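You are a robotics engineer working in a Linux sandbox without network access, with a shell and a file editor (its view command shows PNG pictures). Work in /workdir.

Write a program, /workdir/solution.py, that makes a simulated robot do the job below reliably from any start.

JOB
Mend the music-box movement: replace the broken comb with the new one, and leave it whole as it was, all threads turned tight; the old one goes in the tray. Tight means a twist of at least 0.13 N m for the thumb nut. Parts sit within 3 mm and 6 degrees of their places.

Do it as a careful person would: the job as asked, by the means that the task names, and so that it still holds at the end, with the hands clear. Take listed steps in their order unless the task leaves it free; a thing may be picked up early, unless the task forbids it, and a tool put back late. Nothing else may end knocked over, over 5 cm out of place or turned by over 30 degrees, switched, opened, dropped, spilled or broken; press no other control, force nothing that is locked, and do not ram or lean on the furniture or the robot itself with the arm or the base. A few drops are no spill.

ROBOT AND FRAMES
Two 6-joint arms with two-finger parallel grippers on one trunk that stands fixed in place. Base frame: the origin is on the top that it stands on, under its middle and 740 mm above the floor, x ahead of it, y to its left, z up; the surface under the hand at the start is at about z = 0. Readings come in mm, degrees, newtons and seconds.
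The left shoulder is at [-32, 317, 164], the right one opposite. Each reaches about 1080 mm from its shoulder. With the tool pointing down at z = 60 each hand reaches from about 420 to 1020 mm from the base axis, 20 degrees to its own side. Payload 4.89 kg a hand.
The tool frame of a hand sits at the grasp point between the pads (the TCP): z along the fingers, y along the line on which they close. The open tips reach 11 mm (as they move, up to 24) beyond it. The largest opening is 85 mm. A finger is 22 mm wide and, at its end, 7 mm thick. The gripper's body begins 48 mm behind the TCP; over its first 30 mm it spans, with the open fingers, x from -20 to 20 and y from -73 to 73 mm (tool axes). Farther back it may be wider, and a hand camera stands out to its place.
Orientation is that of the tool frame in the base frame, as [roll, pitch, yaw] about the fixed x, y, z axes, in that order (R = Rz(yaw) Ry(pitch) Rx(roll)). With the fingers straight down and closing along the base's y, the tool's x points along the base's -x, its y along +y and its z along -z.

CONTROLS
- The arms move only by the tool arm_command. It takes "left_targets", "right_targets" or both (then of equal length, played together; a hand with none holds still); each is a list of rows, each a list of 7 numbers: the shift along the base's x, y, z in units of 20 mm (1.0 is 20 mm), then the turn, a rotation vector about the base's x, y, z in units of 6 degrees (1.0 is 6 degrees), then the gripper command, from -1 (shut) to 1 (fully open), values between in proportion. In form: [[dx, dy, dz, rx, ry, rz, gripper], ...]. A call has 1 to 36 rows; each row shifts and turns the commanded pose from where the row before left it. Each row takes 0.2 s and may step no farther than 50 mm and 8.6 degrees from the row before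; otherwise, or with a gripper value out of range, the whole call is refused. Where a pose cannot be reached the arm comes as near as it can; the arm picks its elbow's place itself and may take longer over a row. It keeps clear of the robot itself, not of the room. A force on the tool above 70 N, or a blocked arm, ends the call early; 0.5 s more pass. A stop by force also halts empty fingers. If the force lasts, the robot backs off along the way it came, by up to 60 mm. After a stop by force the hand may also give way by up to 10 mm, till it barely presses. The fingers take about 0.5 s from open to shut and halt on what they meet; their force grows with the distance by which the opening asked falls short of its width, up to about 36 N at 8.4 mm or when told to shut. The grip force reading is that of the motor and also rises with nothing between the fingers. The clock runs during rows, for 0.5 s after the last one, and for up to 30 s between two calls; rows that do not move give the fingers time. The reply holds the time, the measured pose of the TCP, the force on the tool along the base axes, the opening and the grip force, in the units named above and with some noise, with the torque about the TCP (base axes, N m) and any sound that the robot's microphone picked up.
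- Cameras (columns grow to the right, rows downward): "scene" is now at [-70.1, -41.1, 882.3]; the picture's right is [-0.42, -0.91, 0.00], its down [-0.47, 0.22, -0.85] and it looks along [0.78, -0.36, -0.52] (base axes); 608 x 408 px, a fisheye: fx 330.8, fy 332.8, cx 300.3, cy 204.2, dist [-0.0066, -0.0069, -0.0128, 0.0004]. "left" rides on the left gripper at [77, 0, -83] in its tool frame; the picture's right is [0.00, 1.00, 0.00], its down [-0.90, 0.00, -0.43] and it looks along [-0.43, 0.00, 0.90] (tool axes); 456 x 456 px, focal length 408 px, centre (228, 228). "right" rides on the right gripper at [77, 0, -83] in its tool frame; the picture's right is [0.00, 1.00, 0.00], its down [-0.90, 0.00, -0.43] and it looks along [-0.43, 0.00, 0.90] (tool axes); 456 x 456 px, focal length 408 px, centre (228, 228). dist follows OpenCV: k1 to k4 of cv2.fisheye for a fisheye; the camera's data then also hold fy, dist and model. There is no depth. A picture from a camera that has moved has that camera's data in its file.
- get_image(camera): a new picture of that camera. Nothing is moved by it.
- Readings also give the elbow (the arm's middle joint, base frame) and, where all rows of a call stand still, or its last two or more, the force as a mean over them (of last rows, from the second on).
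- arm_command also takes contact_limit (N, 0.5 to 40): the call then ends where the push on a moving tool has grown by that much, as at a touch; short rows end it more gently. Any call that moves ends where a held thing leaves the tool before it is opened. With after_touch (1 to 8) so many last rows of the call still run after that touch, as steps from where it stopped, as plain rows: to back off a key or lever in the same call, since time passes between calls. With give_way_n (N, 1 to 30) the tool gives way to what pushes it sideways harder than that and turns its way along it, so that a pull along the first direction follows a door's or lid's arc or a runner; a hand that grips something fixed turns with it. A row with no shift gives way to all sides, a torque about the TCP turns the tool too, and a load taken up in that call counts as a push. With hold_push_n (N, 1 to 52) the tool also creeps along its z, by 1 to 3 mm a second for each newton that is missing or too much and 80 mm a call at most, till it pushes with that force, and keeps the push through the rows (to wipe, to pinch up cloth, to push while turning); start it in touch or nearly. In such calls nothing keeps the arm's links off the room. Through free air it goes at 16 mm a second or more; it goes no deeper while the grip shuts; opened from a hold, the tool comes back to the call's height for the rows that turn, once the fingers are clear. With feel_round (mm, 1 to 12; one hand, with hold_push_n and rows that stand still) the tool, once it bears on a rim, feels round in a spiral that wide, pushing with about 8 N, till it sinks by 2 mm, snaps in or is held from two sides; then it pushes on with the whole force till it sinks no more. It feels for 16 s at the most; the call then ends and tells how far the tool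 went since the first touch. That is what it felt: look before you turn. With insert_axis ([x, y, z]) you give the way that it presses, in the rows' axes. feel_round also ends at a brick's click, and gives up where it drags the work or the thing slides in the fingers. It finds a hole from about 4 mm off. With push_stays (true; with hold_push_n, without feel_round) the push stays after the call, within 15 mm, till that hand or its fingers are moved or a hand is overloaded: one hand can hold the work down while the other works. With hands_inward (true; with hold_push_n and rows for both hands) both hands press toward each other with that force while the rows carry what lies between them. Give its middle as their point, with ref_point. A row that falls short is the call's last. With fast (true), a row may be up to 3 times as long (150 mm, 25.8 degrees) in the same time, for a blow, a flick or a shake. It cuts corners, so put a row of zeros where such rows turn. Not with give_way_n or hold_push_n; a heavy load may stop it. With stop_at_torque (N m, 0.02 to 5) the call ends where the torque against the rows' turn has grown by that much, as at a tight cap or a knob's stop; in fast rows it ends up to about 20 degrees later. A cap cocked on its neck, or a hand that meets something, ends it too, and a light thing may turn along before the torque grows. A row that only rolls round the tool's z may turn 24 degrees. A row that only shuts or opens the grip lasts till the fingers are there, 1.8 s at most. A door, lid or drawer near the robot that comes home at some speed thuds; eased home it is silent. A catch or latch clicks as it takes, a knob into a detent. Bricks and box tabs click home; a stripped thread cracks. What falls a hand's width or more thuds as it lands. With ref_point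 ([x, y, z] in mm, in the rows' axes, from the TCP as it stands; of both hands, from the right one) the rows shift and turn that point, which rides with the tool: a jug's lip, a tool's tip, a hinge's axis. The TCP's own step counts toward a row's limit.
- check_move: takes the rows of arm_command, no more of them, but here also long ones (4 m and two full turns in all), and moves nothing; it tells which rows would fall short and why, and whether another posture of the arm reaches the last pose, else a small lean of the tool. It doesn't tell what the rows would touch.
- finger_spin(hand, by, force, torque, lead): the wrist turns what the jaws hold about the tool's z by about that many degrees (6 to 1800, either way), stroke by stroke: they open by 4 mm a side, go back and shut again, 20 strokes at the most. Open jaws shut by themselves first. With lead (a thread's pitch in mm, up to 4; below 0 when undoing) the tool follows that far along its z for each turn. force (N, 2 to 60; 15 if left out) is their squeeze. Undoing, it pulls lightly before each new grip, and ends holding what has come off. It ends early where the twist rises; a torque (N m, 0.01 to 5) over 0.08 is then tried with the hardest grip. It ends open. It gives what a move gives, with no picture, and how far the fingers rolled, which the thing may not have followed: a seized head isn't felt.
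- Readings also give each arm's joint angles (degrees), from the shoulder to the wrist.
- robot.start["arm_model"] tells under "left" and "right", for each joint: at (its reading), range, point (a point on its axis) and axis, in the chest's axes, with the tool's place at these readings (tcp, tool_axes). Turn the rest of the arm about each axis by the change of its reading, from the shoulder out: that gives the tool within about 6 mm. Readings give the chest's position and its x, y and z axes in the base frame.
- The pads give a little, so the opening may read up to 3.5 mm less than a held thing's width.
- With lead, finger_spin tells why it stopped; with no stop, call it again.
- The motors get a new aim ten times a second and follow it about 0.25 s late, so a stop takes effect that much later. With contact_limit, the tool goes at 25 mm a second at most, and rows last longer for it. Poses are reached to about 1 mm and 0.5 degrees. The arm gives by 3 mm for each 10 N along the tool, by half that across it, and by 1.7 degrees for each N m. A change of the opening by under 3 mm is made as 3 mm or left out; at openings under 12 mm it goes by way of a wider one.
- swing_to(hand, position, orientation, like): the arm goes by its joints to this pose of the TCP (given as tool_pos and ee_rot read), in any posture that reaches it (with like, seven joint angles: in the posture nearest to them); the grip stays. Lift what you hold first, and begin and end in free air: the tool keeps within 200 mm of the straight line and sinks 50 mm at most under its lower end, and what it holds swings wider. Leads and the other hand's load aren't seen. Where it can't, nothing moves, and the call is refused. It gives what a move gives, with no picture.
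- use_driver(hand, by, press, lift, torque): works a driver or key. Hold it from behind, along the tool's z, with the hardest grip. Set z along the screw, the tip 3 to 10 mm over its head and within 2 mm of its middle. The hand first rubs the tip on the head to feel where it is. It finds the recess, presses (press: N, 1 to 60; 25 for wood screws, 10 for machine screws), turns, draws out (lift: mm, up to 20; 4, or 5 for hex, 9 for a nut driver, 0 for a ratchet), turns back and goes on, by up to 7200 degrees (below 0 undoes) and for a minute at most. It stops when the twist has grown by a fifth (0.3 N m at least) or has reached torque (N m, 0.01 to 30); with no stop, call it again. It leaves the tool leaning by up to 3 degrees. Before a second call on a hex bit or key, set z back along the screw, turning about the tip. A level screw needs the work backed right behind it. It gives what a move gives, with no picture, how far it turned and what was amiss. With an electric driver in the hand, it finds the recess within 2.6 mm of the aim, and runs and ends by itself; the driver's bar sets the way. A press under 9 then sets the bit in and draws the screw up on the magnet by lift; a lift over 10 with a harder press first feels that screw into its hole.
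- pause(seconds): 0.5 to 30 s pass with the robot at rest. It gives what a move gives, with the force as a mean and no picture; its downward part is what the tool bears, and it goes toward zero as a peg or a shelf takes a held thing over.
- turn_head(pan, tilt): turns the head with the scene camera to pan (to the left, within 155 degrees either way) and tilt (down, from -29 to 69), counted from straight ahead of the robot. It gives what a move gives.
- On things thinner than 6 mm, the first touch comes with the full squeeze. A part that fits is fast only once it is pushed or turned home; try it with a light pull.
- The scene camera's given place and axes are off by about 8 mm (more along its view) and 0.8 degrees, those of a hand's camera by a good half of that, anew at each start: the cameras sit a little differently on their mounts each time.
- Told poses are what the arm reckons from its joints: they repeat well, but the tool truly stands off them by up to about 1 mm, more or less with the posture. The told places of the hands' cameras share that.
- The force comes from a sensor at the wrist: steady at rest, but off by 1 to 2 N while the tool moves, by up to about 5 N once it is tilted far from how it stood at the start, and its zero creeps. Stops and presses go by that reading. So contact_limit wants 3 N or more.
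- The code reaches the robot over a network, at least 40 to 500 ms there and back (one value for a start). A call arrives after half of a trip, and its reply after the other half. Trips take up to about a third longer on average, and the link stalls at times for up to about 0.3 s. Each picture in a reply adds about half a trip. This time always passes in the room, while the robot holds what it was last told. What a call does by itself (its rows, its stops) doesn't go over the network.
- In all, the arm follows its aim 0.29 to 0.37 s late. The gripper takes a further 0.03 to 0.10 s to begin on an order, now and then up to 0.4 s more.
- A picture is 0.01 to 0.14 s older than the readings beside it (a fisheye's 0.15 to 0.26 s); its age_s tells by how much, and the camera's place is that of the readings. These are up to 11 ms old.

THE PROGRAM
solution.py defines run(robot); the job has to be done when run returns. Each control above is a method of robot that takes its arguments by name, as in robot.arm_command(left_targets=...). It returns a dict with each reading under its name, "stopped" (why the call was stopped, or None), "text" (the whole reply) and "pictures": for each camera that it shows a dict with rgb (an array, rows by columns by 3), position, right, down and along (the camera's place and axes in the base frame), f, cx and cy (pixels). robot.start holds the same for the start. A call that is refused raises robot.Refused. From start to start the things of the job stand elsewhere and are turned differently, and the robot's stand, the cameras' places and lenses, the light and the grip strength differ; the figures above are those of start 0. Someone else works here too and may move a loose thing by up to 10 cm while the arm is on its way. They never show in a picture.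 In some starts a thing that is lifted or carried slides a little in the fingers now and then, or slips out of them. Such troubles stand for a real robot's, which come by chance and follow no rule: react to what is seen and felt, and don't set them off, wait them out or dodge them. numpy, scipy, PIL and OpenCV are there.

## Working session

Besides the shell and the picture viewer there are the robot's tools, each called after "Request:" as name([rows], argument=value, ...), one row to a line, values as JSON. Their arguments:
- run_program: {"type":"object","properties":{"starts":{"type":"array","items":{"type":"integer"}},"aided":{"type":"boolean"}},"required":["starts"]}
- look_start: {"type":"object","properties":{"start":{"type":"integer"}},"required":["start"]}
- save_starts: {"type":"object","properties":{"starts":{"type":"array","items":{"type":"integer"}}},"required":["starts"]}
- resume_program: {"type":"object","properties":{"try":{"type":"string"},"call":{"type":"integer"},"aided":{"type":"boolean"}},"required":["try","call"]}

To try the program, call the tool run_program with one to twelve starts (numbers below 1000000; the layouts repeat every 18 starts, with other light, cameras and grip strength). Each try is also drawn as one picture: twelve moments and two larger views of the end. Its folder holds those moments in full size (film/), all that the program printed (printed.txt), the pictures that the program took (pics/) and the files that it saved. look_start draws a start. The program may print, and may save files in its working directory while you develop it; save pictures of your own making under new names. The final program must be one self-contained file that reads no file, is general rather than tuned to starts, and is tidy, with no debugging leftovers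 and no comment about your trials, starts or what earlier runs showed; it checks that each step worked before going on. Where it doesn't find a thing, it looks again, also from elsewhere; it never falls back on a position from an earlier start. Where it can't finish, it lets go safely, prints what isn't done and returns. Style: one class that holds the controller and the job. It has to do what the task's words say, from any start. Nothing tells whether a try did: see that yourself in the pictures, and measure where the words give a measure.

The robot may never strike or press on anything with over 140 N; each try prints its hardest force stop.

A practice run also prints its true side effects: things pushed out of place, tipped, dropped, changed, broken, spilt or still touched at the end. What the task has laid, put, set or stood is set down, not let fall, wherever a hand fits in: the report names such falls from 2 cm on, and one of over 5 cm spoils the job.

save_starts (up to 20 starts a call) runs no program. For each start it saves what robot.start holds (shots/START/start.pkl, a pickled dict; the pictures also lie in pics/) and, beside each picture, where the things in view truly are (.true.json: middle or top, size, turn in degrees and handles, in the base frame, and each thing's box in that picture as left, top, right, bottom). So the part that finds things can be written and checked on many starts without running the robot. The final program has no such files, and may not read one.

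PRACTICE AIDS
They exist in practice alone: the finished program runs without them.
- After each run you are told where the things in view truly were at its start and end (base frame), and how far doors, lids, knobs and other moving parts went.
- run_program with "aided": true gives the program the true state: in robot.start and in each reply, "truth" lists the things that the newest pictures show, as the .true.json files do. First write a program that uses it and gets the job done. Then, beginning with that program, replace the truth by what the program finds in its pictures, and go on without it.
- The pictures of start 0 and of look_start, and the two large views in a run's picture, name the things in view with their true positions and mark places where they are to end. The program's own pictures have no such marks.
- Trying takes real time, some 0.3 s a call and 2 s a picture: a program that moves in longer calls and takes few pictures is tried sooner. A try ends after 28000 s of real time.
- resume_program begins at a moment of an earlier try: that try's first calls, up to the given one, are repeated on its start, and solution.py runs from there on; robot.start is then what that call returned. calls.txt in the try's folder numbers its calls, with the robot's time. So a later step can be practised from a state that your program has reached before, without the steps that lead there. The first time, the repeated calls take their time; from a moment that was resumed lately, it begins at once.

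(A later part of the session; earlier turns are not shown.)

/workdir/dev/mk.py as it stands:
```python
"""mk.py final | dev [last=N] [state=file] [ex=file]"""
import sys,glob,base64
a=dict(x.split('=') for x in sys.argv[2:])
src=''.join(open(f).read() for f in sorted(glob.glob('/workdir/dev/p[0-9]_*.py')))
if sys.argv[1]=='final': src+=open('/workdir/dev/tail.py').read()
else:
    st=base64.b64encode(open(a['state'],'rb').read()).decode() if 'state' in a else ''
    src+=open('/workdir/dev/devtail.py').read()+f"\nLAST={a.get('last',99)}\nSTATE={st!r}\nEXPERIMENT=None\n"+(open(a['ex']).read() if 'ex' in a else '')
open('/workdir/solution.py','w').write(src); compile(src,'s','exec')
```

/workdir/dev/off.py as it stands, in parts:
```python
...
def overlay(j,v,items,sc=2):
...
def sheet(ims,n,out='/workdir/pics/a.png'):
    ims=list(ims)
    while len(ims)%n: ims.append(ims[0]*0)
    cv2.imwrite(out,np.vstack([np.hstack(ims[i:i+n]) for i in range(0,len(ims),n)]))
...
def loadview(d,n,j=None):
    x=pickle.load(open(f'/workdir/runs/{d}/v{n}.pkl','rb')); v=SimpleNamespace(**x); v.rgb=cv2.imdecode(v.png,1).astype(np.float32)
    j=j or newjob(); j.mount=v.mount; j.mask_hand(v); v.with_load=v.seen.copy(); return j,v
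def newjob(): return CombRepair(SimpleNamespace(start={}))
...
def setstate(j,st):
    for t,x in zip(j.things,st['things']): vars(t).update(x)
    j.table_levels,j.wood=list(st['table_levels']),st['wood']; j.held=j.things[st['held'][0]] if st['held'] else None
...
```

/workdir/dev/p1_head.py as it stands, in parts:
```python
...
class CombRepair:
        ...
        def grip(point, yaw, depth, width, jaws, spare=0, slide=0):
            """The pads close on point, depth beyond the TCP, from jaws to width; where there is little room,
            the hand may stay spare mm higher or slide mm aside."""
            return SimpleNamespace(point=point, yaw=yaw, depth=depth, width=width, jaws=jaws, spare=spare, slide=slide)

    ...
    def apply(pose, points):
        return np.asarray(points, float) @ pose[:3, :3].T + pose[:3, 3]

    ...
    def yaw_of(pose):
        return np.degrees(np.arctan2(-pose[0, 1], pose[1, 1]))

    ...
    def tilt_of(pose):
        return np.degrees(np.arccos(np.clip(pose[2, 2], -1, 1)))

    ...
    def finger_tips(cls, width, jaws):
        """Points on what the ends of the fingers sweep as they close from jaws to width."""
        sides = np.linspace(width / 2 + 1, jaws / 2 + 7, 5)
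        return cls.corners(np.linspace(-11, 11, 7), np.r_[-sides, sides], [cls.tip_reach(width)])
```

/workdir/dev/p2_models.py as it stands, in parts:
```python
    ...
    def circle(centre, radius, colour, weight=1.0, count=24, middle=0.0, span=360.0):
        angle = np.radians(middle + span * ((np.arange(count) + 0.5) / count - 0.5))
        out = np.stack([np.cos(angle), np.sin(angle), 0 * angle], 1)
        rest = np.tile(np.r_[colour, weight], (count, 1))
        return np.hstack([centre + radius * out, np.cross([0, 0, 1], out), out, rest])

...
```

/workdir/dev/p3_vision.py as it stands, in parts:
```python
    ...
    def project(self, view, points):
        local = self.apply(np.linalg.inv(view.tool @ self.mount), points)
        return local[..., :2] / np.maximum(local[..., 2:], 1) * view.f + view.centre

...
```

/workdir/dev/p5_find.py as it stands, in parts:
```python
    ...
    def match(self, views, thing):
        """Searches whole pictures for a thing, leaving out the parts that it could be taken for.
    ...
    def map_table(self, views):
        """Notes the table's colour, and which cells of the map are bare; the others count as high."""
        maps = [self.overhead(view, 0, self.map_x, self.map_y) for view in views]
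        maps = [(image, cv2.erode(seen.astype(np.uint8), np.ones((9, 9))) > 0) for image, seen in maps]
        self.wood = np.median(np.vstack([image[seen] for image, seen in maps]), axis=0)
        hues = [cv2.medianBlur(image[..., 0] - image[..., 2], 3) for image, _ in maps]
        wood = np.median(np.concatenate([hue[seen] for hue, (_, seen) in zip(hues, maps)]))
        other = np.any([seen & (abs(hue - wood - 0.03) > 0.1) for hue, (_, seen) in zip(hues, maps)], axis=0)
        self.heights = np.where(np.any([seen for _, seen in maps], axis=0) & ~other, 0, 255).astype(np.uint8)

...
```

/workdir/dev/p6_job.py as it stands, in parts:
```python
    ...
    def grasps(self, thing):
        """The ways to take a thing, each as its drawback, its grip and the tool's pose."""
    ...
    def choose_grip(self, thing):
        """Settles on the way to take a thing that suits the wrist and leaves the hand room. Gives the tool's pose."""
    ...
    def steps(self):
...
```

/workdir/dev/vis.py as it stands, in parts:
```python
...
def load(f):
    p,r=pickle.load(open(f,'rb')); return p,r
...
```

```bash
cd /workdir/dev && cat devtail.py fault.py off.py lg.sh drops.py
```

```text
import pickle, time, base64, traceback, re
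np.set_printoptions(suppress=True, linewidth=200, precision=2)
class Spy:
    def __init__(s, robot, job):
        s._r, s._j, s.n = robot, job, 0
        s.start, s.Refused = robot.start, robot.Refused
    def __getattr__(s, name):
        def call(**kw):
            j = s._j[0]
            try: r = getattr(s._r, name)(**kw)
            except s.Refused as e: s.n += 1; j.note(f'  #{s.n} {name} REFUSED {e}'); raise
            s.n += 1
            if r.get('truth'): j.truth = r['truth']
            if name == 'finger_spin' and 'fingers rolled' not in r:
                j.note(f'NOKEY {list(r)}'); r['fingers rolled'] = float(re.search(r'fingers rolled: (\S+)', r['text'])[1])
            if name != 'get_image' and 'right_tool_pos' in r:
                extra = {k: v for k, v in kw.items() if k not in ('right_targets', 'hand')}
                j.note(f"  #{s.n} {name[:6]} t{r['clock']} {r['right_tool_pos']} {r['right_ee_rot']} F{r['right_wrist_force']} T{r['right_ft_torque']} o{r['right_opening']} g{r['right_grasp_force']} {extra or ''} {'STOP '+r['stopped'] if r['stopped'] else ''}")
                more = [l for l in r['text'].split('\n') if l and not l.startswith(('left', 'right_', 'chest', 'head', 'clock', 'truth', 'stopped'))]
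                if more and (name != 'arm_command' or 'hold_push_n' in kw or any('sound' in l or 'heard' in l for l in more)): j.note('     ' + ' | '.join(more)[:500])
            return r
        return call
def xyzy(T): return np.r_[T[:3, 3], CombRepair.yaw_of(T)]
KEEP = ('pose', 'lost', 'seated', 'hold', 'turned', 'grip', 'grasp')
class Dev(CombRepair):
    def __init__(s, robot):
        box = [s]; s.logf = open('log.txt', 'w'); s.nview = 0; s.fits = []; s.truth = None; s.nstep = 0; s.quiet = 0
        super().__init__(Spy(robot, box))
    def note(s, t): s.logf.write(t + '\n'); s.logf.flush()
    def snap(s):
        v = super().snap(); s.nview += 1; v.n = s.nview
        pickle.dump({**{k: x for k, x in vars(v).items() if k not in ('rgb', 'seen')}, 'png': cv2.imencode('.png', v.rgb.astype(np.uint8))[1], 'mount': s.mount, 'truth': s.truth, 'held': s.held and (s.held.name, s.held.hold), 'state': s.state(False)}, open(f'v{v.n}.pkl', 'wb'))
        s.note(f'  view {v.n} at {xyzy(v.tool)}')
        return v
    def record(s, views, shape, p):
        for view in views: s.fits.append((view.n, shape(s.eye_in(view, p)), p, np.packbits(view.seen), s.mount, shape.__name__))
    def fit(s, views, shape, guess, spread, *a, **k):
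        p, q = super().fit(views, shape, guess, spread, *a, **k)
        if not s.quiet:
            s.note(f'    fit v{views[0].n} {shape.__name__} -> {xyzy(p)} q {q:.2f} moved {xyzy(np.linalg.inv(guess) @ p)}'); s.record(views, shape, p)
        else: s.best = max(s.best, q)
        return p, q
    def match(s, views, thing):
        s.quiet, s.best, t = 1, 0, time.process_time()
        try: r = super().match(views, thing)
        finally: s.quiet = 0
        s.note(f'    match {[v.n for v in views]} {thing.name} {r} best {s.best:.2f} ({time.process_time() - t:.0f}s)' + (f' {xyzy(thing.pose)} tilt {s.tilt_of(thing.pose):.0f}' if r else ''))
        if r: s.record(views, thing.shape, thing.pose)
        return r
    def measure_hold(s, view):
        h, q = super().measure_hold(view); s.note(f'    hold {h[:3, 3]} was {s.held.hold[:3, 3]} turn {s.gap(s.held.hold, h)[1]}'); return h, q
    def fit_mount(s, views):
        r = super().fit_mount(views); s.note(f'  mount {r:.2f}'); return r
    def feel(s, *a, **k):
        r = super().feel(*a, **k); s.note(f'    feel left {r:.2f}'); return r
    def tray_is_filled(s):
        r = super().tray_is_filled(); s.note(f'    tray filled {r}'); return r
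    def choose_grip(s, t):
        r = super().choose_grip(t); s.note(f'    grip {t.name} jaws {t.grip.jaws} at {t.grasp[:3, 3]} yaw {s.yaw_of(r):.0f} lean {180 - s.tilt_of(r):.0f}'); return r
    def free_spot(s, thing, room):
        r = super().free_spot(thing, room); s.note(f'  spot {thing.name} {xyzy(r)}'); return r
    def state(s, full=True):
        idx = [i for i, t in enumerate(s.things) if t is s.held]
        return dict(things=[{k: v for k, v in vars(t).items() if k in KEEP} for t in s.things], mount=s.mount, table_levels=list(s.table_levels), wood=s.wood,
                    heights=cv2.imencode('.png', s.heights)[1] if full and s.heights is not None else None, jaws=s.jaws, held=idx, step=s.nstep, call=s.robot.n)
    def restore(s, st):
        for t, d in zip(s.things, st['things']): vars(t).update(d)
        s.mount, s.jaws, s.nstep, s.robot.n, s.table_levels, s.wood = (st[k] for k in ('mount', 'jaws', 'step', 'call', 'table_levels', 'wood'))
        s.heights = cv2.imdecode(st['heights'], 0); s.held = s.things[st['held'][0]] if st['held'] else None
    def steps(s):
        def wrap(i, name, f):
            def g(*a):
                s.nstep = i; s.note(f'STEP {i} {name} call {s.robot.n}')
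                pickle.dump(s.state(), open(f'state{i}_{s.robot.n}.pkl', 'wb'))
                try: return f(*a)
                except Exception as e: s.note(f'TROUBLE {e!r}'); raise
            return g
        return [(st[0], wrap(i, st[0], st[1]), *st[2:]) for i, st in enumerate(super().steps())][s.nstep:LAST]
def run(robot):
    j = Dev(robot)
    if STATE: j.restore(pickle.loads(base64.b64decode(STATE)))
    try: EXPERIMENT(j) if EXPERIMENT else j.mend()
    finally: pickle.dump((j.fits, j.state()), open('fits.pkl', 'wb'))
DROPS = {1: .25, 2: .5, 3: .5, 4: .3, 5: .5, 6: .3, 7: .3, 8: .4, 9: .4, 10: .3}
def EXPERIMENT(j):
    rng = np.random.default_rng(int(j.robot.start['pictures']['right']['rgb'][::7, ::7].sum()))
    fuses = {k: rng.uniform(25, 130) for k, p in DROPS.items() if rng.random() < p}
    j.note(f'FUSES {fuses}')
    play = j.play
    def faulty(steps, rest=1, **o):
        if j.held and j.nstep in fuses and not o:
            for i, st in enumerate(steps):
                fuses[j.nstep] -= np.linalg.norm(st[:3])
                if fuses[j.nstep] < 0:
                    del fuses[j.nstep]
                    S = np.array([*steps[:i + 2], *np.zeros((6, 6))])[:i + 6] / [20, 20, 20, 6, 6, 6]
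                    g = np.full(len(S), -1.0); g[max(0, i - 1):i + 2] = min(1, (j.held.grip.width + 5) / 42.5 - 1)
                    j.note(f'INJECT {j.held.name}'); print('inject', j.nstep, j.held.name)
                    j.reading = j.robot.arm_command(right_targets=np.column_stack([S, g]).tolist())
                    return play([], rest=2)
        return play(steps, rest, **o)
    j.play = faulty
    j.mend()
import sys,pickle,glob,time; sys.path.insert(0,'/workdir/dev')
src=''.join(open(f).read() for f in sorted(glob.glob('/workdir/dev/p[0-9]_*.py')))
exec(src)
np.set_printoptions(suppress=True,linewidth=200,precision=2)
def blankjob():
    j=CombRepair.__new__(CombRepair)
    a=np.radians(25.5); M=np.eye(4); M[:3,:3]=np.array([[0,1,0],[-np.cos(a),0,-np.sin(a)],[-np.sin(a),0,np.cos(a)]]).T; M[:3,3]=77,0,-83
    j.nominal_mount=j.mount=M; return j
def oldview(j,f):
    p,r=pickle.load(open(f,'rb')); tool=np.eye(4)
    tool[:3,:3]=Rotation.from_matrix(np.array([p[k] for k in ("right","down","along")]).T).as_matrix()@j.nominal_mount[:3,:3].T
    tool[:3,3]=r['right_tool_pos'] if 'right_tool_pos' in r else p['position']-tool[:3,:3]@[77,0,-83]-[1.81,-.59,-.14]
    v=SimpleNamespace(rgb=p['rgb'].astype(np.float32),f=p['f'],tool=tool,centre=np.array([227.5,227.5]),opening=r.get('right_opening',85.1),truth=r.get('truth'))
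    j.mask_hand(v); return v
def overlay(j,v,items,sc=2):
    im=cv2.resize(v.rgb[:,:,::-1].astype(np.uint8),None,fx=sc,fy=sc,interpolation=cv2.INTER_CUBIC)
    for c in cv2.findContours(cv2.resize(v.seen,None,fx=sc,fy=sc),cv2.RETR_LIST,cv2.CHAIN_APPROX_SIMPLE)[0]: cv2.polylines(im,[c],True,(255,120,0))
    for shape,pose in items:
        m=shape(j.eye_in(v,pose)); px=j.project(v,j.apply(pose,m[:,:3])); pl,n,ok,seen=j.edges(v,m,pose,2)
        ok=ok&(np.linalg.norm(pl-px,axis=1)<1.3)
        for (a,b),k,s in zip(px,ok,seen):
            if s: cv2.circle(im,(int(((a+.5)*sc-.5)*16),int(((b+.5)*sc-.5)*16)),12,(0,255,0) if k else (0,0,255),-1,cv2.LINE_AA,4)
    return im
def sheet(ims,n,out='/workdir/pics/a.png'):
    ims=list(ims)
    while len(ims)%n: ims.append(ims[0]*0)
    cv2.imwrite(out,np.vstack([np.hstack(ims[i:i+n]) for i in range(0,len(ims),n)]))
def xyzy(j,T): return np.r_[T[:3,3],j.yaw_of(T)]
def parfit(cases,make,p0,reaches=(6,4,2,2),free=None,prior=20):
    """cases: (job,view,pose); make(job,p)->shape; free: list of pose dofs fitted per case"""
    p=np.array(p0,float); free=list(free or []); n=len(p); x=np.r_[p,np.zeros(len(free)*len(cases))]
    def P(x,i):
        c=np.zeros(6); c[free]=x[n+i*len(free):n+(i+1)*len(free)]; return cases[i][0].nudged(cases[i][2],c)
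    def M(x,i):
        j,v,T=cases[i]; return make(j,x[:n])(j.eye_in(v,T))
    for r in reaches:
        E=[j.edges(v,M(x,i),P(x,i),r) for i,(j,v,T) in enumerate(cases)]
        def res(x):
            return np.concatenate([(((j.project(v,j.apply(P(x,i),M(x,i)[:,:3]))-E[i][0])*E[i][1]).sum(1))[E[i][2]] for i,(j,v,T) in enumerate(cases)]+[(x[:n]-p)/prior,x[n:]/prior])
        x=least_squares(res,x,loss='cauchy',f_scale=.5).x
    r=res(x); print('params',x[:n],'inliers',(abs(r)<1).mean().round(2),'found',sum(e[2].sum() for e in E),'/',sum(e[3].sum() for e in E),'med',np.median(abs(r)).round(2))
    return x[:n],[P(x,i) for i in range(len(cases))]
def fixedseg(j,a,b,out,col,n,w=1):
    a,b=np.array(a,float),np.array(b,float); return j.segment(a,b,out,col,w,step=np.linalg.norm(b-a)/(n-1.5))
def rect(j,hx,hy,z,col,inset=8,n=30,eye=None,foot=0):
    o=[]
    for s in(-1,1):
        l=foot if eye is not None and s*eye[0]>70 else z
        o.append(fixedseg(j,(s*hx,-hy+inset,l),(s*hx,hy-inset,l),(s,0,0),col,n))
        l=foot if eye is not None and s*eye[1]>50 else z
        o.append(fixedseg(j,(-hx+inset,s*hy,l),(hx-inset,s*hy,l),(0,s,0),col,n))
    return np.vstack(o)
def loadview(d,n,j=None):
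    x=pickle.load(open(f'/workdir/runs/{d}/v{n}.pkl','rb')); v=SimpleNamespace(**x); v.rgb=cv2.imdecode(v.png,1).astype(np.float32)
    j=j or newjob(); j.mount=v.mount; j.mask_hand(v); v.with_load=v.seen.copy(); return j,v
def newjob(): return CombRepair(SimpleNamespace(start={}))
def fitsheet(d,ns,cols=3,sc=1.4,crop=None):
    fits,_=pickle.load(open(f'/workdir/runs/{d}/fits.pkl','rb')); ims=[]
    for n in ns:
        j,v=loadview(d,n); F=[f for f in fits if f[0]==n]
        if F: j.mount=F[-1][4]; v.seen=np.max([np.unpackbits(f[3]).reshape(456,456) for f in F],0)
        im=overlay(j,v,[((lambda e,m=f[1]:m),f[2]) for f in F],sc)
        if crop: im=im[int(crop[1]*sc):int(crop[3]*sc),int(crop[0]*sc):int(crop[2]*sc)].copy()
        cv2.putText(im,f'{d} v{n}',(5,15),0,.5,(255,255,255)); ims.append(im)
    return ims
def refit(d,n,name,spread=None,k=0,size=330,half=None):
    import re
    fits,_=pickle.load(open(f'/workdir/runs/{d}/fits.pkl','rb')); names=re.findall(r'fit v(\d+) (\w+) ->',open(f'/workdir/runs/{d}/log.txt').read())
    F=[F for (m,nm),F in zip(names,fits) if int(m)==n and nm==name][k]
    j,v=loadview(d,n); j.mount=F[4]; v.seen=np.unpackbits(F[3]).reshape(456,456)
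    j.bar.seated=j.old_comb.seated=j.new_comb.seated=bool(30<F[2][2,3]<50)
    shape=j.plate_model if name in('shape','movement_model') else getattr(j,name)
    p,q=j.fit([v],shape,F[2],spread or (5,5,0,0,0,5*(name!='nut_model')))
    return crop(j,v,shape,p,f'{d[4:]} v{n} q{q:.2f}',size)
def crop(j,v,shape,p,label,size=330):
    px=np.clip(j.project(v,j.apply(p,shape(j.eye_in(v,p))[:,:3])),0,455); c=(px.min(0)+px.max(0))/2; h=(px.max(0)-px.min(0)).max()/2+10
    sc=size/2/h; im=overlay(j,v,[(shape,p)],sc); im=cv2.getRectSubPix(im,(size,size),tuple(float(x) for x in (c+.5)*sc))
    cv2.putText(im,label,(3,14),0,.45,(255,255,255)); return im
def allfits(runs,name,cond=lambda j,v,T:True):
    import re; out=[]
    for d in runs:
        fits,_=pickle.load(open(f'/workdir/runs/{d}/fits.pkl','rb')); names=re.findall(r'fit v(\d+) (\w+) ->',open(f'/workdir/runs/{d}/log.txt').read())
        for (n,nm),F in zip(names,fits):
            if nm!=name or int(n)<7: continue
            j,v=loadview(d,int(n)); j.mount=F[4]; v.seen=np.unpackbits(F[3]).reshape(456,456); v.label=f'{d[4:]} v{n}'
            if cond(j,v,F[2]): out.append((j,v,F[2]))
    return out
B12=[f'012_start{s}' for s in (0,1,2,3,4,5,6,7,8,9,10)]
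def near_truth(name,dy=0,tol=4):
    def c(j,v,T):
        p=j.apply(T,[0,dy,0]); return any(t['name']==name and np.hypot(*(p[:2]-t['centre'][:2]))<tol and abs(t['foot_top_z'][0]-p[2])<4.5 and t['tilt']<5 for t in v.truth)
    return c

def logged(d,n,name,k=0):
    fits,_=pickle.load(open(f'/workdir/runs/{d}/fits.pkl','rb')); F=[F for F in fits if F[0]==n and F[5]==name][k]
    j,v=loadview(d,n); j.mount=F[4]; v.seen=np.unpackbits(F[3]).reshape(456,456); setstate(j,v.state); return j,v,F[2]
def setstate(j,st):
    for t,x in zip(j.things,st['things']): vars(t).update(x)
    j.table_levels,j.wood=list(st['table_levels']),st['wood']; j.held=j.things[st['held'][0]] if st['held'] else None
def truth(v,*names): return [(t['name'],t['centre'],t['yaw'],t['tilt']) for t in v.truth if any(n in t['name'] for n in names)]
#!/bin/bash
# lg.sh run [from-regex] [lines]
sed -n "/${2:-STEP}/,\$p" /workdir/runs/$1/log.txt | sed -E 's/ +/ /g; s/\[ /[/g; s/, /,/g; s/ T\[[^]]*\]//; s/arm_co //; s/_model//; s/.contact_limit.: /cl/; s/stopped in row ([0-9]+) \(right hand\): the force on the tool changed.*/touch r\1/; s/ t[0-9.]+ \[/ [/; s/\{.force[^}]*\}//' | grep -v '^ view\|^ seek' | head -${3:-80} | cut -c1-${4:-190}
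from off import *
import re
for d in sorted(glob.glob(f'../runs/{sys.argv[1]}_start*')):
    d=d[8:]; L=open(f'../runs/{d}/log.txt').read().split('\n')
    for i,l in enumerate(L):
        m=re.match(r"TROUBLE.*the (.*) slipped",l)
        if not m: continue
        nm={'old comb':'broken comb'}.get(m[1],m[1]); ns=[int(x) for x in re.findall(r'view (\d+)','\n'.join(L[i:]))][:4]
        out={}
        for n in ns[:3]:
            j,v=loadview(d,n); setstate(j,v.state); Mi=np.linalg.inv(j.movement.pose)
            known=[j.apply(t.pose,t.box).mean(0) for t in j.things if t.name==m[1] and not t.lost] if 'nut' in nm else []
            for t in v.truth:
                if t['name']==nm and all(np.linalg.norm(k-t['centre'])>8 for k in known): out=(j.apply(Mi,t['centre']).round(),t['tilt'])
        print(d[9:],'step',v.state['step'],'inj' if 'INJECT' in ''.join(L[i-5:i]) else 'REAL',nm,out,'views',ns[0])
```

```bash
cd /workdir/dev && python3 mk.py dev && python3 -m pyflakes ../solution.py 2>&1 | head; cat t14.py t19.py t20.py; nproc; cat old2/p6_job.py | sed -n 1,80p
```

```text
python3.13: No module named pyflakes
from off import *
# prepare() offline on the saved survey views
for d in B12+['012_start14']:
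    j=newjob(); V=[loadview(d,n,j)[1] for n in range(1,7)]
    t=time.time(); q=j.fit_mount(V[3:]); 
    try: old=loadview(d,7)[1].mount
    except: old=j.mount
    s=f'{d} mount {q:.2f} d{np.abs(j.gap(old,j.mount)).max(1)}'
    views=V[:3]
    for v in views: j.mask_hand(v)
    j.map_table(views)
    T={t['name']:t for v in V for t in (v.truth or [])}
    f0=j.fit
    for th,nm,dy in ((j.movement,'music box movement',0),(j.new_comb,'new comb',11.5),(j.tray,'tray',0)):
        Q=[]
        def fit(*a,**k):
            r=f0(*a,**k); Q.append(r); return r
        j.fit=fit
        ok=j.match(views,th)
        tr=T.get(nm); 
        E=[(np.hypot(*(j.apply(p,[0,dy,0])[:2]-tr['centre'][:2])),abs((j.yaw_of(p)-tr['yaw']+th.period/2)%th.period-th.period/2),q) for p,q in Q] if tr else [(99,99,q) for p,q in Q]
        good=[e for e in E if e[0]<8 and e[1]<8]; bad=[e for e in E if not(e[0]<8 and e[1]<8)]
        s+=f' | {th.name} {ok} n{len(good)} good {max([e[2] for e in good],default=0):.2f} bad {max([e[2] for e in bad],default=0):.2f}'+(f' z{th.pose[2,3]:.0f}' if ok else '')
    print(s,f'{time.time()-t:.0f}s',flush=True)
from off import *
R={}
for d in sorted(glob.glob('../runs/013_start*')):
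    d=d[8:]; fits,_=pickle.load(open(f'../runs/{d}/fits.pkl','rb')); seen=set()
    for F in fits:
        if F[5]!='shape' or F[0] in seen or (d=='013_start11' and F[0]>38): continue
        seen.add(F[0]); j,v,P=logged(d,F[0],'shape')
        p,q=j.fit([v],j.movement.shape,P,(5,5,0,0,0,5))
        key=(v.state['step'],j.held.name if j.held else '-','near' if v.tool[2,3]<116 else 'far')
        R.setdefault(key,[]).append((q,d[9:],F[0]))
for k in sorted(R):
    r=sorted(R[k]); print(k,len(r),np.median([x[0] for x in r]).round(2),[f'{a:.2f}@{b}:{c}' for a,b,c in r[:3]])
from off import *
B=[(-62,22,-43,-15,26,36),(-62,22,7,33,26,53),(-73,-67,13,27,26,46),(29,35,13,27,26,46),(22,27,4,36,26,56),(40,76,6,42,26,48),(50,66,-34,-18,26,36),(50,66,-27,-25,36,56)]
if len(sys.argv)>1: B=eval(sys.argv[1])
ims=[]
for d,n in (('013_start1',40),('013_start1',22),('014_start16',22),('013_start11',33)):
    j,v=loadview(d,n); setstate(j,v.state); P=j.fit([v],j.plate_model,j.movement.pose,(5,5,1,0,0,5),(12,7,4,3))[0]
    im=cv2.resize(v.rgb[:,:,::-1].astype(np.uint8),None,fx=2,fy=2,interpolation=cv2.INTER_CUBIC)
    for x0,x1,y0,y1,z0,z1 in B:
        for z,c in ((z0,(255,0,0)),(z1,(0,0,255))):
            px=j.project(v,j.apply(P,[(x0,y0,z),(x1,y0,z),(x1,y1,z),(x0,y1,z)]))
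            cv2.polylines(im,[((px+.5)*2).astype(np.int32)],True,c,1,cv2.LINE_AA)
    ims.append(im[100:760])
sheet(ims,2)
2
    # ---------------------------------------------------------------- handling

    def grasp_pose(self, thing):
        """The tool pose for taking a thing."""
        tilt = self.tilt_of(thing.pose)
        if thing.period or thing.seated:
            if tilt > 40:
                raise RuntimeError(f"the {thing.name} lies so that it cannot be taken")
            tools = [thing.pose @ thing.grasp @ self.frame(yaw=turn) for turn in (0, 180)]
            if thing.period == 180:
                tools.sort(key=lambda tool: abs(self.yaw_of(tool) - 5))
            return tools[0] if thing.seated and abs(self.wrist_turn(tools[0])) < 163 else self.roomiest(tools, thing)
        if tilt < 30:
            turns = np.array([0, 30, -30, 60, -60, 90, -90]) - self.yaw_of(thing.pose)
            return self.roomiest([thing.pose @ self.frame(yaw=turn) @ thing.grasp for turn in turns], thing)
        head = self.apply(thing.pose, (0, 0, 11))
        toward = np.degrees(np.arctan2(thing.pose[1, 2], thing.pose[0, 2])) if tilt < 150 else 180
        return self.roomiest([self.downward(*head, toward + 180, -np.clip(tilt - 55, 0, 25)) @ self.frame(3, 0, -20.5),
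                              self.downward(*head, toward) @ self.frame(z=-19)], thing)

    def approach(self, thing):
        """Brings the open fingers round a thing."""
        self.rise()
        self.jaws = thing.jaws
        host = self.movement if thing.seated else thing
        self.find(host, lambda: self.grasp_pose(thing))
        target = self.grasp_pose(thing)
        top = self.apply(np.linalg.inv(target) @ thing.pose, thing.box)[:, 2].min()
        entry = self.tip_reach(thing.jaws) - top + 2.5
        self.lower(self.backed(target, entry + 8))
        view = self.look()
        self.refine(view, host)
        if thing.seated:
            pose, quality = self.fit([view], thing.shape, thing.pose, (1, 1, 0, 0, 0, thing.period > 0))
            if quality > self.SURE and self.at_home(thing, pose):
                thing.pose, host.lost = pose, False
        if host.lost:
            raise RuntimeError(f"the {host.name} is not where it was")
        target = self.grasp_pose(thing)
        self.lower(self.backed(target, entry))
        if thing.jaws - thing.width < 4:
            self.settle(self.backed(target, entry))
        if self.feel(target) > (2 if thing.seated else 3.5):
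            raise RuntimeError(f"the fingers do not get round the {thing.name}")

    def spin(self, nut, **options):
        """Turns a nut for one call. Gives why that stopped."""
        self.reading = self.robot.finger_spin(hand="right", force=30, **options)
        self.jaws = min(self.opening, self.OPEN)
        nut.turned += self.reading["fingers rolled"]
        why = self.reading["stopped"] or ""
        if "nothing" in why:
            nut.seated, nut.lost = False, True
            raise RuntimeError("the thumb nut is not between the fingers")
        return why

    def unscrew(self, nut):
        if not any("come off" in self.spin(nut, by=-1800, lead=-self.PITCH) for _ in range(7)):
            raise RuntimeError("the thumb nut does not come off")
        self.take_hold(nut, np.linalg.inv(nut.grasp))

    def take_hold(self, thing, hold):
        """Checks that the shut fingers hold the thing, notes how, and lifts it."""
        if not thing.width - 3.5 < self.opening < thing.width + 2:
            thing.lost = not thing.seated
            self.set_jaws(thing.jaws)
            raise RuntimeError(f"the fingers missed the {thing.name}")
        self.held, self.jaws, thing.hold = thing, 0.0, hold
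        thing.hold, thing.seated = self.measure_hold(self.look())[0], False
        self.glide(self.nudged(self.tool, [0, 0, thing.entry + 4, 0, 0, 0]), 3)

    def pick(self, thing):
        if self.held is thing:
            return
        self.approach(thing)
        if thing.seated and thing.period == 0:
            self.unscrew(thing)
        else:
            self.set_jaws(0.0)
            self.take_hold(thing, np.linalg.inv(self.tool) @ thing.pose)
```

```bash
cd /workdir/dev && cat > t21.py <<'EOF'
from off import *
# usual grasps: choose_grip on the recorded states at the start of each step
for d in sorted(glob.glob('../runs/013_start*')):
    out=[]
    for f in sorted(glob.glob(d+'/state*_*.pkl'),key=lambda f:int(f.split('_')[-1][:-4])):
        st=pickle.load(open(f,'rb'))
        if st['step']==0: continue
        j=newjob(); setstate(j,st); j.heights=cv2.imdecode(st['heights'],0)
        th=j.steps()[st['step']][2]
        if th.pose is None or th.lost or j.held: continue
        t=time.process_time(); tool=j.choose_grip(th); dt=time.process_time()-t
        g=th.grip; usual=np.linalg.norm(th.grasp[:3,3]-np.add(g.point,[0,0,g.depth]))<.1 and g is th.grips[0]
        out.append(f"{st['step']}:{j.yaw_of(tool):.0f}{'' if usual else '!'+str(th.grasp[:3,3])+str(g.jaws)}"+(f'({dt:.1f}s)' if dt>.6 else ''))
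    print(d[12:],' '.join(out))
EOF
python3 t21.py
```

```text
start0 1:23 2:23 3:23 4:22 5:112 6:88 7:-0 8:0 9:-60 10:0
start1 1:-48 2:-48 3:-48 4:-48 5:42 6:56 7:-23 8:-0 9:0 10:0
start10 1:22 2:22 3:22 4:21 5:111 6:59 7:90 8:60 9:30 10:-0
start11 1:-20 2:-20 3:-20 4:-21 5:69 6:68
start12 1:26 2:26 3:26 4:26 5:115 6:63 7:0 7:0 7:1 8:-120 9:60 10:25
start13 1:9 2:9 3:9 4:8 5:98 6:52 7:-0 8:-75 9:-60 9:-75 10:-0
start14 1:-7 2:-7 3:-7 4:-7 5:82 6:118 7:-90![ 0.  0. 15.]85
start17 1:24 2:24 3:24 4:24 5:114 6:80 7:-0 7:0 8:-120 9:-60 10:30
start5 1:-39 2:-39 3:-40 4:-39 5:50 6:99 7:30
start6 1:7 2:7 3:7 4:6 5:96 6:73 7:90![-0. -0. 15.]85
start7 1:-15 2:-15 3:-15 4:-15 5:74 6:121 7:-0 8:30![ 4.33  2.5  26.5 ]36 9:0 10:-0
start9 1:-31 2:-31 3:-31 4:-31 5:58 6:79 7:-29 8:-0 9:0 10:-30
```

```bash
cd /workdir/dev && cat > t22.py <<'EOF'
from off import *
# match + choose_grip on the failure scenes of batch 014
def heights(d,call):
    fs=sorted(glob.glob(f'../runs/{d}/state*_*.pkl'),key=lambda f:int(f.split('_')[-1][:-4]))
    return cv2.imdecode(pickle.load(open([f for f in fs if int(f.split('_')[-1][:-4])<=call][-1],'rb'))['heights'],0)
ims=[]
for spec in sys.argv[1:]:
    d,ns=spec.split(':'); ns=[int(n) for n in ns.split(',')]
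    j=newjob(); V=[loadview(d,n,j)[1] for n in ns]; st=V[0].state; setstate(j,st); j.heights=heights(d,st['call'])
    th=j.steps()[st['step']][2]; th.seated=False
    t=time.process_time(); ok=j.match(V,th); dt=time.process_time()-t
    nm={'old comb':'broken comb'}.get(th.name,th.name)
    c=j.apply(th.pose,th.box).mean(0)
    tr=min([x for v in V for x in v.truth if x['name']==nm],key=lambda x:np.linalg.norm(c-x['centre']),default=None)
    print(spec,th.name,ok,f'{dt:.0f}s',c,f'tilt {j.tilt_of(th.pose):.0f}','| truth',tr and (tr['centre'],tr['tilt']))
    if not ok: continue
    log=[]; cl=j.clashes
    def clashes(a,b): r=cl(a,b); log.append(r.sum()); return r
    j.clashes=clashes
    tool=j.choose_grip(th); W=list(j.grasps(th)); k=[i for i,w in enumerate(W) if np.allclose(w[2],tool) and w[1] is th.grip][0]
    print('   grip jaws',th.grip.jaws,'at',th.grasp[:3,3],f'yaw {j.yaw_of(tool):.0f} lean {180-j.tilt_of(tool):.0f} drawback {W[k][0]:.1f} clash {log[k]:.1f} min clash {min(log):.1f}')
    v=V[-1]; im=overlay(j,v,[(th.shape,th.pose)],2)
    for p in j.project(v,j.apply(tool,j.finger_tips(th.grip.width,th.grip.jaws))): cv2.circle(im,tuple(int(x) for x in (p+.5)*2),2,(255,0,255),-1)
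    cpx=(j.project(v,c)+.5)*2; im=cv2.getRectSubPix(im,(450,450),tuple(float(x) for x in cpx)); cv2.putText(im,spec,(3,14),0,.45,(255,255,255)); ims.append(im)
if ims: sheet(ims,3)
EOF
for r in 2 16 3 21 15 14; do echo "== $r"; grep -n "match\|TROUBLE" ../runs/014_start$r/log.txt | cut -c1-130 | sed -n '4,14p'; done
```

```text
== 2
87:TROUBLE RuntimeError('the thumb nut slipped out of the fingers')
93:    match [14, 15] thumb nut True best 0.75 (1s) [ 408.31 -489.86   39.86  -10.32] tilt 0
98:    match [16, 17] thumb nut True best 0.88 (2s) [ 410.73 -489.67   39.86    1.71] tilt 0
108:TROUBLE RuntimeError('the fingers do not get round the thumb nut')
118:TROUBLE RuntimeError("something is in the hand's way")
128:TROUBLE RuntimeError("something is in the hand's way")
138:TROUBLE RuntimeError("something is in the hand's way")
148:TROUBLE RuntimeError("something is in the hand's way")
160:TROUBLE RuntimeError('the fingers do not get round the thumb nut')
172:TROUBLE RuntimeError('the fingers do not get round the thumb nut')
== 16
123:TROUBLE RuntimeError('the thumb nut slipped out of the fingers')
129:    match [18, 19] thumb nut True best 0.73 (1s) [ 694.73 -384.75   23.98  -13.58] tilt 0
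134:    match [20, 21] thumb nut True best 0.77 (1s) [ 695.49 -384.56   23.98   -3.14] tilt 0
142:TROUBLE RuntimeError("something is in the hand's way")
152:TROUBLE RuntimeError("something is in the hand's way")
162:TROUBLE RuntimeError("something is in the hand's way")
172:TROUBLE RuntimeError("something is in the hand's way")
182:TROUBLE RuntimeError("something is in the hand's way")
192:TROUBLE RuntimeError("something is in the hand's way")
202:TROUBLE RuntimeError("something is in the hand's way")
== 3
88:TROUBLE RuntimeError('the thumb nut slipped out of the fingers')
94:    match [14, 15] thumb nut True best 0.85 (4s) [ 634.15 -415.62   11.65  172.67] tilt 90
99:    match [16, 17] thumb nut True best 0.83 (5s) [ 634.76 -415.72   11.65  172.24] tilt 90
131:TROUBLE RuntimeError('the thumb nut slipped out of the fingers')
137:    match [21, 22] thumb nut False best 0.63 (3s)
144:    match [23, 24, 25] thumb nut True best 0.74 (3s) [ 738.44 -362.04   55.66    6.56] tilt 9
149:    match [26, 27] thumb nut True best 0.77 (2s) [ 743.04 -362.46   53.82    6.9 ] tilt 0
201:TROUBLE RuntimeError('the clamp bar slipped out of the fingers')
213:    match [36, 37] clamp bar True best 0.71 (7s) [ 697.12 -333.44   45.59   -6.3 ] tilt 4
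218:    match [38, 39] clamp bar True best 0.78 (9s) [ 698.57 -333.23   40.75   -6.53] tilt 0
226:TROUBLE RuntimeError("something is in the hand's way")
== 21
51:TROUBLE RuntimeError('the dust cover slipped out of the fingers')
64:    match [11, 12] dust cover False best 0.49 (6s)
71:    match [13, 14, 15] dust cover True best 0.67 (9s) [ 747.88 -340.07   24.18    5.47] tilt 0
76:    match [16, 17] dust cover True best 0.80 (6s) [ 746.64 -340.13   27.1     5.56] tilt 0
168:TROUBLE RuntimeError('the thumb nut slipped out of the fingers')
175:    match [29, 30] thumb nut True best 0.98 (3s) [ 845.87 -464.7     0.45  -10.11] tilt 0
180:    match [31, 32] thumb nut True best 0.96 (3s) [ 845.7  -464.52    0.45   -3.53] tilt 0
237:TROUBLE RuntimeError('the old comb slipped out of the fingers')
254:    match [43, 44] old comb True best 0.83 (24s) [ 719.8  -321.67   48.73  179.05] tilt 47
259:    match [45, 46] old comb True best 0.78 (20s) [ 719.32 -321.44   50.99  178.27] tilt 49
260:TROUBLE RuntimeError('the old comb lies so that it cannot be taken')
== 15
87:TROUBLE RuntimeError('the thumb nut slipped out of the fingers')
93:    match [14, 15] thumb nut True best 0.83 (5s) [ 633.48 -317.67    7.49   89.05] tilt 56
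98:    match [16, 17] thumb nut True best 0.75 (4s) [ 633.02 -309.11   17.78   -0.01] tilt 180
126:    match [21, 22] thumb nut True best 0.90 (4s) [ 520.87 -258.79   12.78  178.8 ] tilt 90
131:    match [23, 24] thumb nut True best 0.89 (3s) [ 519.04 -257.85   12.78 -178.93] tilt 90
163:TROUBLE RuntimeError('the thumb nut slipped out of the fingers')
169:    match [28, 29] thumb nut True best 0.99 (7s) [ 659.51 -491.4     1.81    0.  ] tilt 0
174:    match [30, 31] thumb nut True best 0.77 (3s) [ 657.84 -491.25    1.81   -0.01] tilt 0
201:TROUBLE RuntimeError('the clamp bar slipped out of the fingers')
213:    match [36, 37] clamp bar True best 0.97 (7s) [ 642.12 -298.82   13.36  -59.94] tilt 19
218:    match [38, 39] clamp bar True best 0.94 (10s) [ 642.5  -297.75   13.46  -57.13] tilt 22
== 14
87:TROUBLE RuntimeError('the thumb nut slipped out of the fingers')
93:    match [14, 15] thumb nut True best 0.76 (3s) [ 692.72 -347.21   55.      9.48] tilt 0
98:    match [16, 17] thumb nut True best 0.92 (1s) [ 693.47 -347.57   55.      1.93] tilt 0
154:TROUBLE RuntimeError('the thumb nut slipped out of the fingers')
160:    match [25, 26] thumb nut True best 0.72 (3s) [ 745.86 -354.88   53.    -22.35] tilt 0
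165:    match [27, 28] thumb nut True best 0.79 (1s) [ 746.   -355.16   55.      0.86] tilt 0
216:TROUBLE RuntimeError('the clamp bar slipped out of the fingers')
354:TROUBLE RuntimeError('the clamp bar slipped out of the fingers')
366:    match [57, 58] clamp bar True best 0.99 (7s) [ 843.94 -460.83   -0.09  -14.66] tilt 0
371:    match [59, 60] clamp bar True best 0.99 (9s) [ 844.45 -460.75   -0.09  -14.63] tilt 0
432:TROUBLE RuntimeError('the thumb nut slipped out of the fingers')
```

```bash
cd /workdir/dev && cat > t23.py <<'EOF'
from off import *
ims=[]
for d,step in (('013_start6',7),('013_start14',7),('013_start7',8),('013_start12',8),('013_start13',8),('013_start0',9)):
    f=sorted(glob.glob(f'../runs/{d}/state{step}_*.pkl'))[0]; st=pickle.load(open(f,'rb'))
    j=newjob(); setstate(j,st); j.heights=cv2.imdecode(st['heights'],0); th=j.steps()[step][2]
    pts=[]; cl=j.clashes
    def clashes(a,b): r=cl(a,b); pts.append((b,r)); return r
    j.clashes=clashes; tool=j.choose_grip(th); W=list(j.grasps(th)); k=int(np.argmin([w[0] for w in W]))
    im=cv2.cvtColor(cv2.resize(np.where(j.heights==0,255,np.where(j.heights<5,200,90)).astype(np.uint8),None,fx=3,fy=3,interpolation=0),cv2.COLOR_GRAY2BGR)
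    P=lambda p:tuple(int(x) for x in ((p[0]-260)/4*3+1,(p[1]+760)/4*3+1))
    for o in j.things:
        if o.pose is not None: cv2.polylines(im,[np.array([P(p) for p in j.apply(o.pose,o.box[[0,2,6,4]])])],True,(255,0,0))
    for p,r in zip(*pts[k]): cv2.circle(im,P(p),2,(0,0,255) if r>0 else (0,160,0),-1)
    cv2.putText(im,f'{d} {step}',(3,14),0,.45,(0,0,255)); ims.append(im)
sheet(ims,3)
EOF
python3 t23.py
```

```text
(no output)
```

View /workdir/pics/a.png

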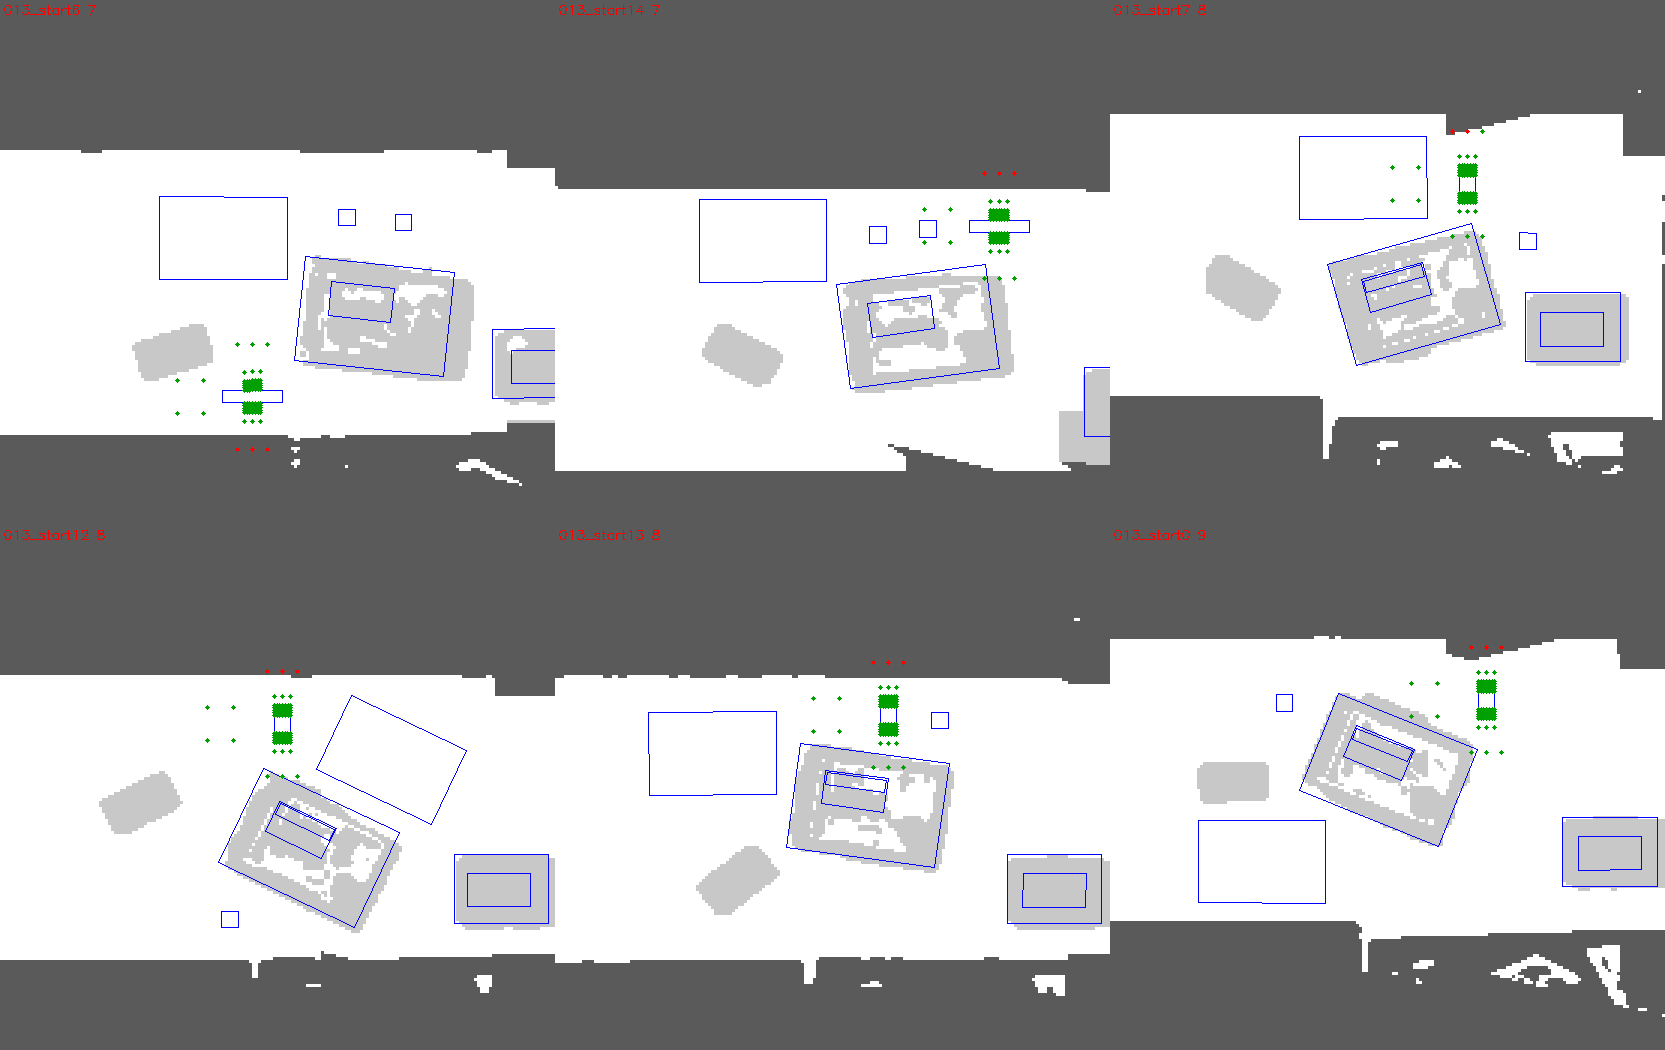

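```bash
cd /workdir/dev && python3 - <<'EOF'
import re
p='p5_find.py'; s=open(p).read()
s=s.replace('''and which cells of the map are bare; the others count as high."""''','''and which cells of the map are bare; the others count as 40 mm high."""''')
s=s.replace("& ~other, 0, 255).astype(np.uint8)","& ~other, 0, 40).astype(np.uint8)")
open(p,'w').write(s)
for p in ('t21.py','t22.py'):
    s=open(p).read()
    s=s.replace("cv2.imdecode(st['heights'],0)","np.minimum(40,cv2.imdecode(st['heights'],0))").replace("j.heights=heights(d,st['call'])","j.heights=np.minimum(40,heights(d,st['call']))")
    open(p,'w').write(s)
EOF
python3 t21.py; grep -n "match" ../runs/014_start14/log.txt | tail -4 | cut -c1-120; grep -n "match" ../runs/014_start15/log.txt | tail -8 | cut -c1-120
```

```text
start0 1:23 2:23 3:23 4:22 5:112 6:88 7:-0 8:0 9:-0 10:0
start1 1:-48 2:-48 3:-48 4:-48 5:42 6:56 7:-23 8:-0 9:0 10:0
start10 1:22 2:22 3:22 4:21 5:111 6:59 7:90 8:0 9:-0 10:-0
start11 1:-20 2:-20 3:-20 4:-21 5:69 6:68
start12 1:26 2:26 3:26 4:26 5:115 6:63 7:0 7:0 7:1 8:0 9:-0 10:25
start13 1:9 2:9 3:9 4:8 5:98 6:52 7:-0 8:-0 9:-0 9:0 10:-0
start14 1:-7 2:-7 3:-7 4:-7 5:82 6:118 7:0
start17 1:24 2:24 3:24 4:24 5:114 6:80 7:-0 7:0 8:0 9:0 10:30
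start5 1:-39 2:-39 3:-40 4:-39 5:50 6:99 7:30
start6 1:7 2:7 3:7 4:6 5:96 6:73 7:-0
start7 1:-15 2:-15 3:-15 4:-15 5:74 6:121 7:-0 8:-0 9:0 10:-0
start9 1:-31 2:-31 3:-31 4:-31 5:58 6:79 7:-29 8:-0 9:0 10:-30
549:    match [101, 102] thumb nut True best 0.76 (4s) [ 413.59 -234.25   10.93 -141.07] tilt 90
554:    match [103, 104] thumb nut True best 0.76 (3s) [ 413.19 -234.01   10.93 -141.02] tilt 90
568:    match [107, 108] thumb nut True best 0.77 (4s) [ 413.38 -234.21   10.93 -140.84] tilt 90
573:    match [109, 110] thumb nut True best 0.74 (3s) [ 413.26 -234.09   10.93 -141.  ] tilt 90
488:    match [94, 95] thumb nut True best 0.79 (6s) [ 520.44 -258.9    12.77  179.64] tilt 90
493:    match [96, 97] thumb nut True best 0.85 (3s) [ 519.21 -257.73   12.77 -178.86] tilt 90
507:    match [100, 101] thumb nut True best 0.84 (6s) [ 520.4  -258.96   12.77  178.91] tilt 90
512:    match [102, 103] thumb nut True best 0.89 (3s) [ 519.1  -258.02   12.77  179.86] tilt 90
526:    match [106, 107] thumb nut True best 0.87 (6s) [ 520.13 -258.91   12.77  178.89] tilt 90
531:    match [108, 109] thumb nut True best 0.89 (3s) [ 519.18 -257.91   12.77 -179.35] tilt 90
545:    match [112, 113] thumb nut True best 0.85 (5s) [ 520.29 -259.32   12.77  177.71] tilt 90
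550:    match [114, 115] thumb nut True best 0.86 (3s) [ 519.05 -257.81   12.77 -178.78] tilt 90
```

```bash
cd /workdir/dev && python3 t22.py 014_start2:14,15 014_start2:16,17 014_start16:18,19 014_start16:20,21 014_start3:36,37 014_start3:38,39 014_start21:45,46 014_start15:16,17 014_start15:38,39 014_start14:16,17 014_start14:27,28 014_start3:26,27
```

```text
014_start2:14,15 thumb nut True 1s [ 408.36 -488.8    53.48] tilt 3 | truth ([410.0, -490.0, 52.0], 0)
   grip jaws 36 at [-0.38  0.66 26.48] yaw -77 lean 1 drawback 0.9 clash 0.0 min clash 0.0
014_start2:16,17 thumb nut True 2s [ 409.58 -489.55   50.14] tilt 2 | truth ([410.0, -490.0, 52.0], 0)
   grip jaws 36 at [-0.11  0.43 31.  ] yaw -73 lean 2 drawback 2.9 clash 0.0 min clash 0.0
014_start16:18,19 thumb nut True 1s [ 694.25 -384.82   33.8 ] tilt 2 | truth ([694.0, -384.0, 35.0], 0)
   grip jaws 36 at [-5.76 -1.54 35.48] yaw 35 lean 0 drawback 7.3 clash 0.0 min clash 0.0
014_start16:20,21 thumb nut True 1s [ 694.02 -384.74   35.39] tilt 2 | truth ([694.0, -384.0, 35.0], 0)
   grip jaws 36 at [ 2.27  3.93 26.49] yaw 60 lean 1 drawback 3.6 clash 0.0 min clash 0.0
014_start3:36,37 clamp bar True 6s [ 697.23 -333.72   49.77] tilt 3 | truth ([699.0, -332.0, 46.0], 11)
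   grip jaws 85 at [ 0.    0.54 14.99] yaw 84 lean 2 drawback 8.9 clash 0.0 min clash 0.0
014_start3:38,39 clamp bar True 8s [ 697.81 -333.51   47.35] tilt 4 | truth ([699.0, -332.0, 46.0], 11)
   grip jaws 85 at [ 0.   -0.7  15.98] yaw 84 lean 1 drawback 10.9 clash 1.3 min clash 0.0
014_start21:45,46 old comb True 18s [ 718.79 -332.31   45.02] tilt 47 | truth ([718.0, -333.0, 45.0], 136)
   grip jaws 85 at [  0.   -10.62  10.09] yaw -94 lean 2 drawback 3.0 clash 0.0 min clash 0.0
014_start15:16,17 thumb nut True 4s [ 632.54 -308.62   10.91] tilt 174 | truth ([679.0, -372.0, 98.0], 2)
   grip jaws 36 at [-2.   -0.51 -7.89] yaw 120 lean 0 drawback 3.0 clash 0.0 min clash 0.0
014_start15:38,39 clamp bar True 9s [ 640.98 -297.12   17.43] tilt 21 | truth ([639.0, -296.0, 18.0], 19)
   grip jaws 28 at [ 6.56 -0.   24.97] yaw -57 lean 12 drawback 2.4 clash 0.0 min clash 0.0
014_start14:16,17 thumb nut True 1s [ 693.25 -347.44   64.05] tilt 2 | truth ([693.0, -347.0, 66.0], 0)
   grip jaws 36 at [ 0.37  0.   26.5 ] yaw 0 lean 1 drawback 0.1 clash 0.0 min clash 0.0
014_start14:27,28 thumb nut True 1s [ 745.21 -355.02   65.26] tilt 1 | truth ([745.0, -355.0, 66.0], 0)
   grip jaws 36 at [ 0.18  0.05 26.5 ] yaw 8 lean 1 drawback 0.0 clash 0.0 min clash 0.0
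014_start3:26,27 thumb nut True 1s [ 741.94 -362.42   63.6 ] tilt 3 | truth ([741.0, -362.0, 66.0], 0)
   grip jaws 36 at [-0.79  0.   26.48] yaw 9 lean 1 drawback 0.1 clash 0.0 min clash 0.0
```

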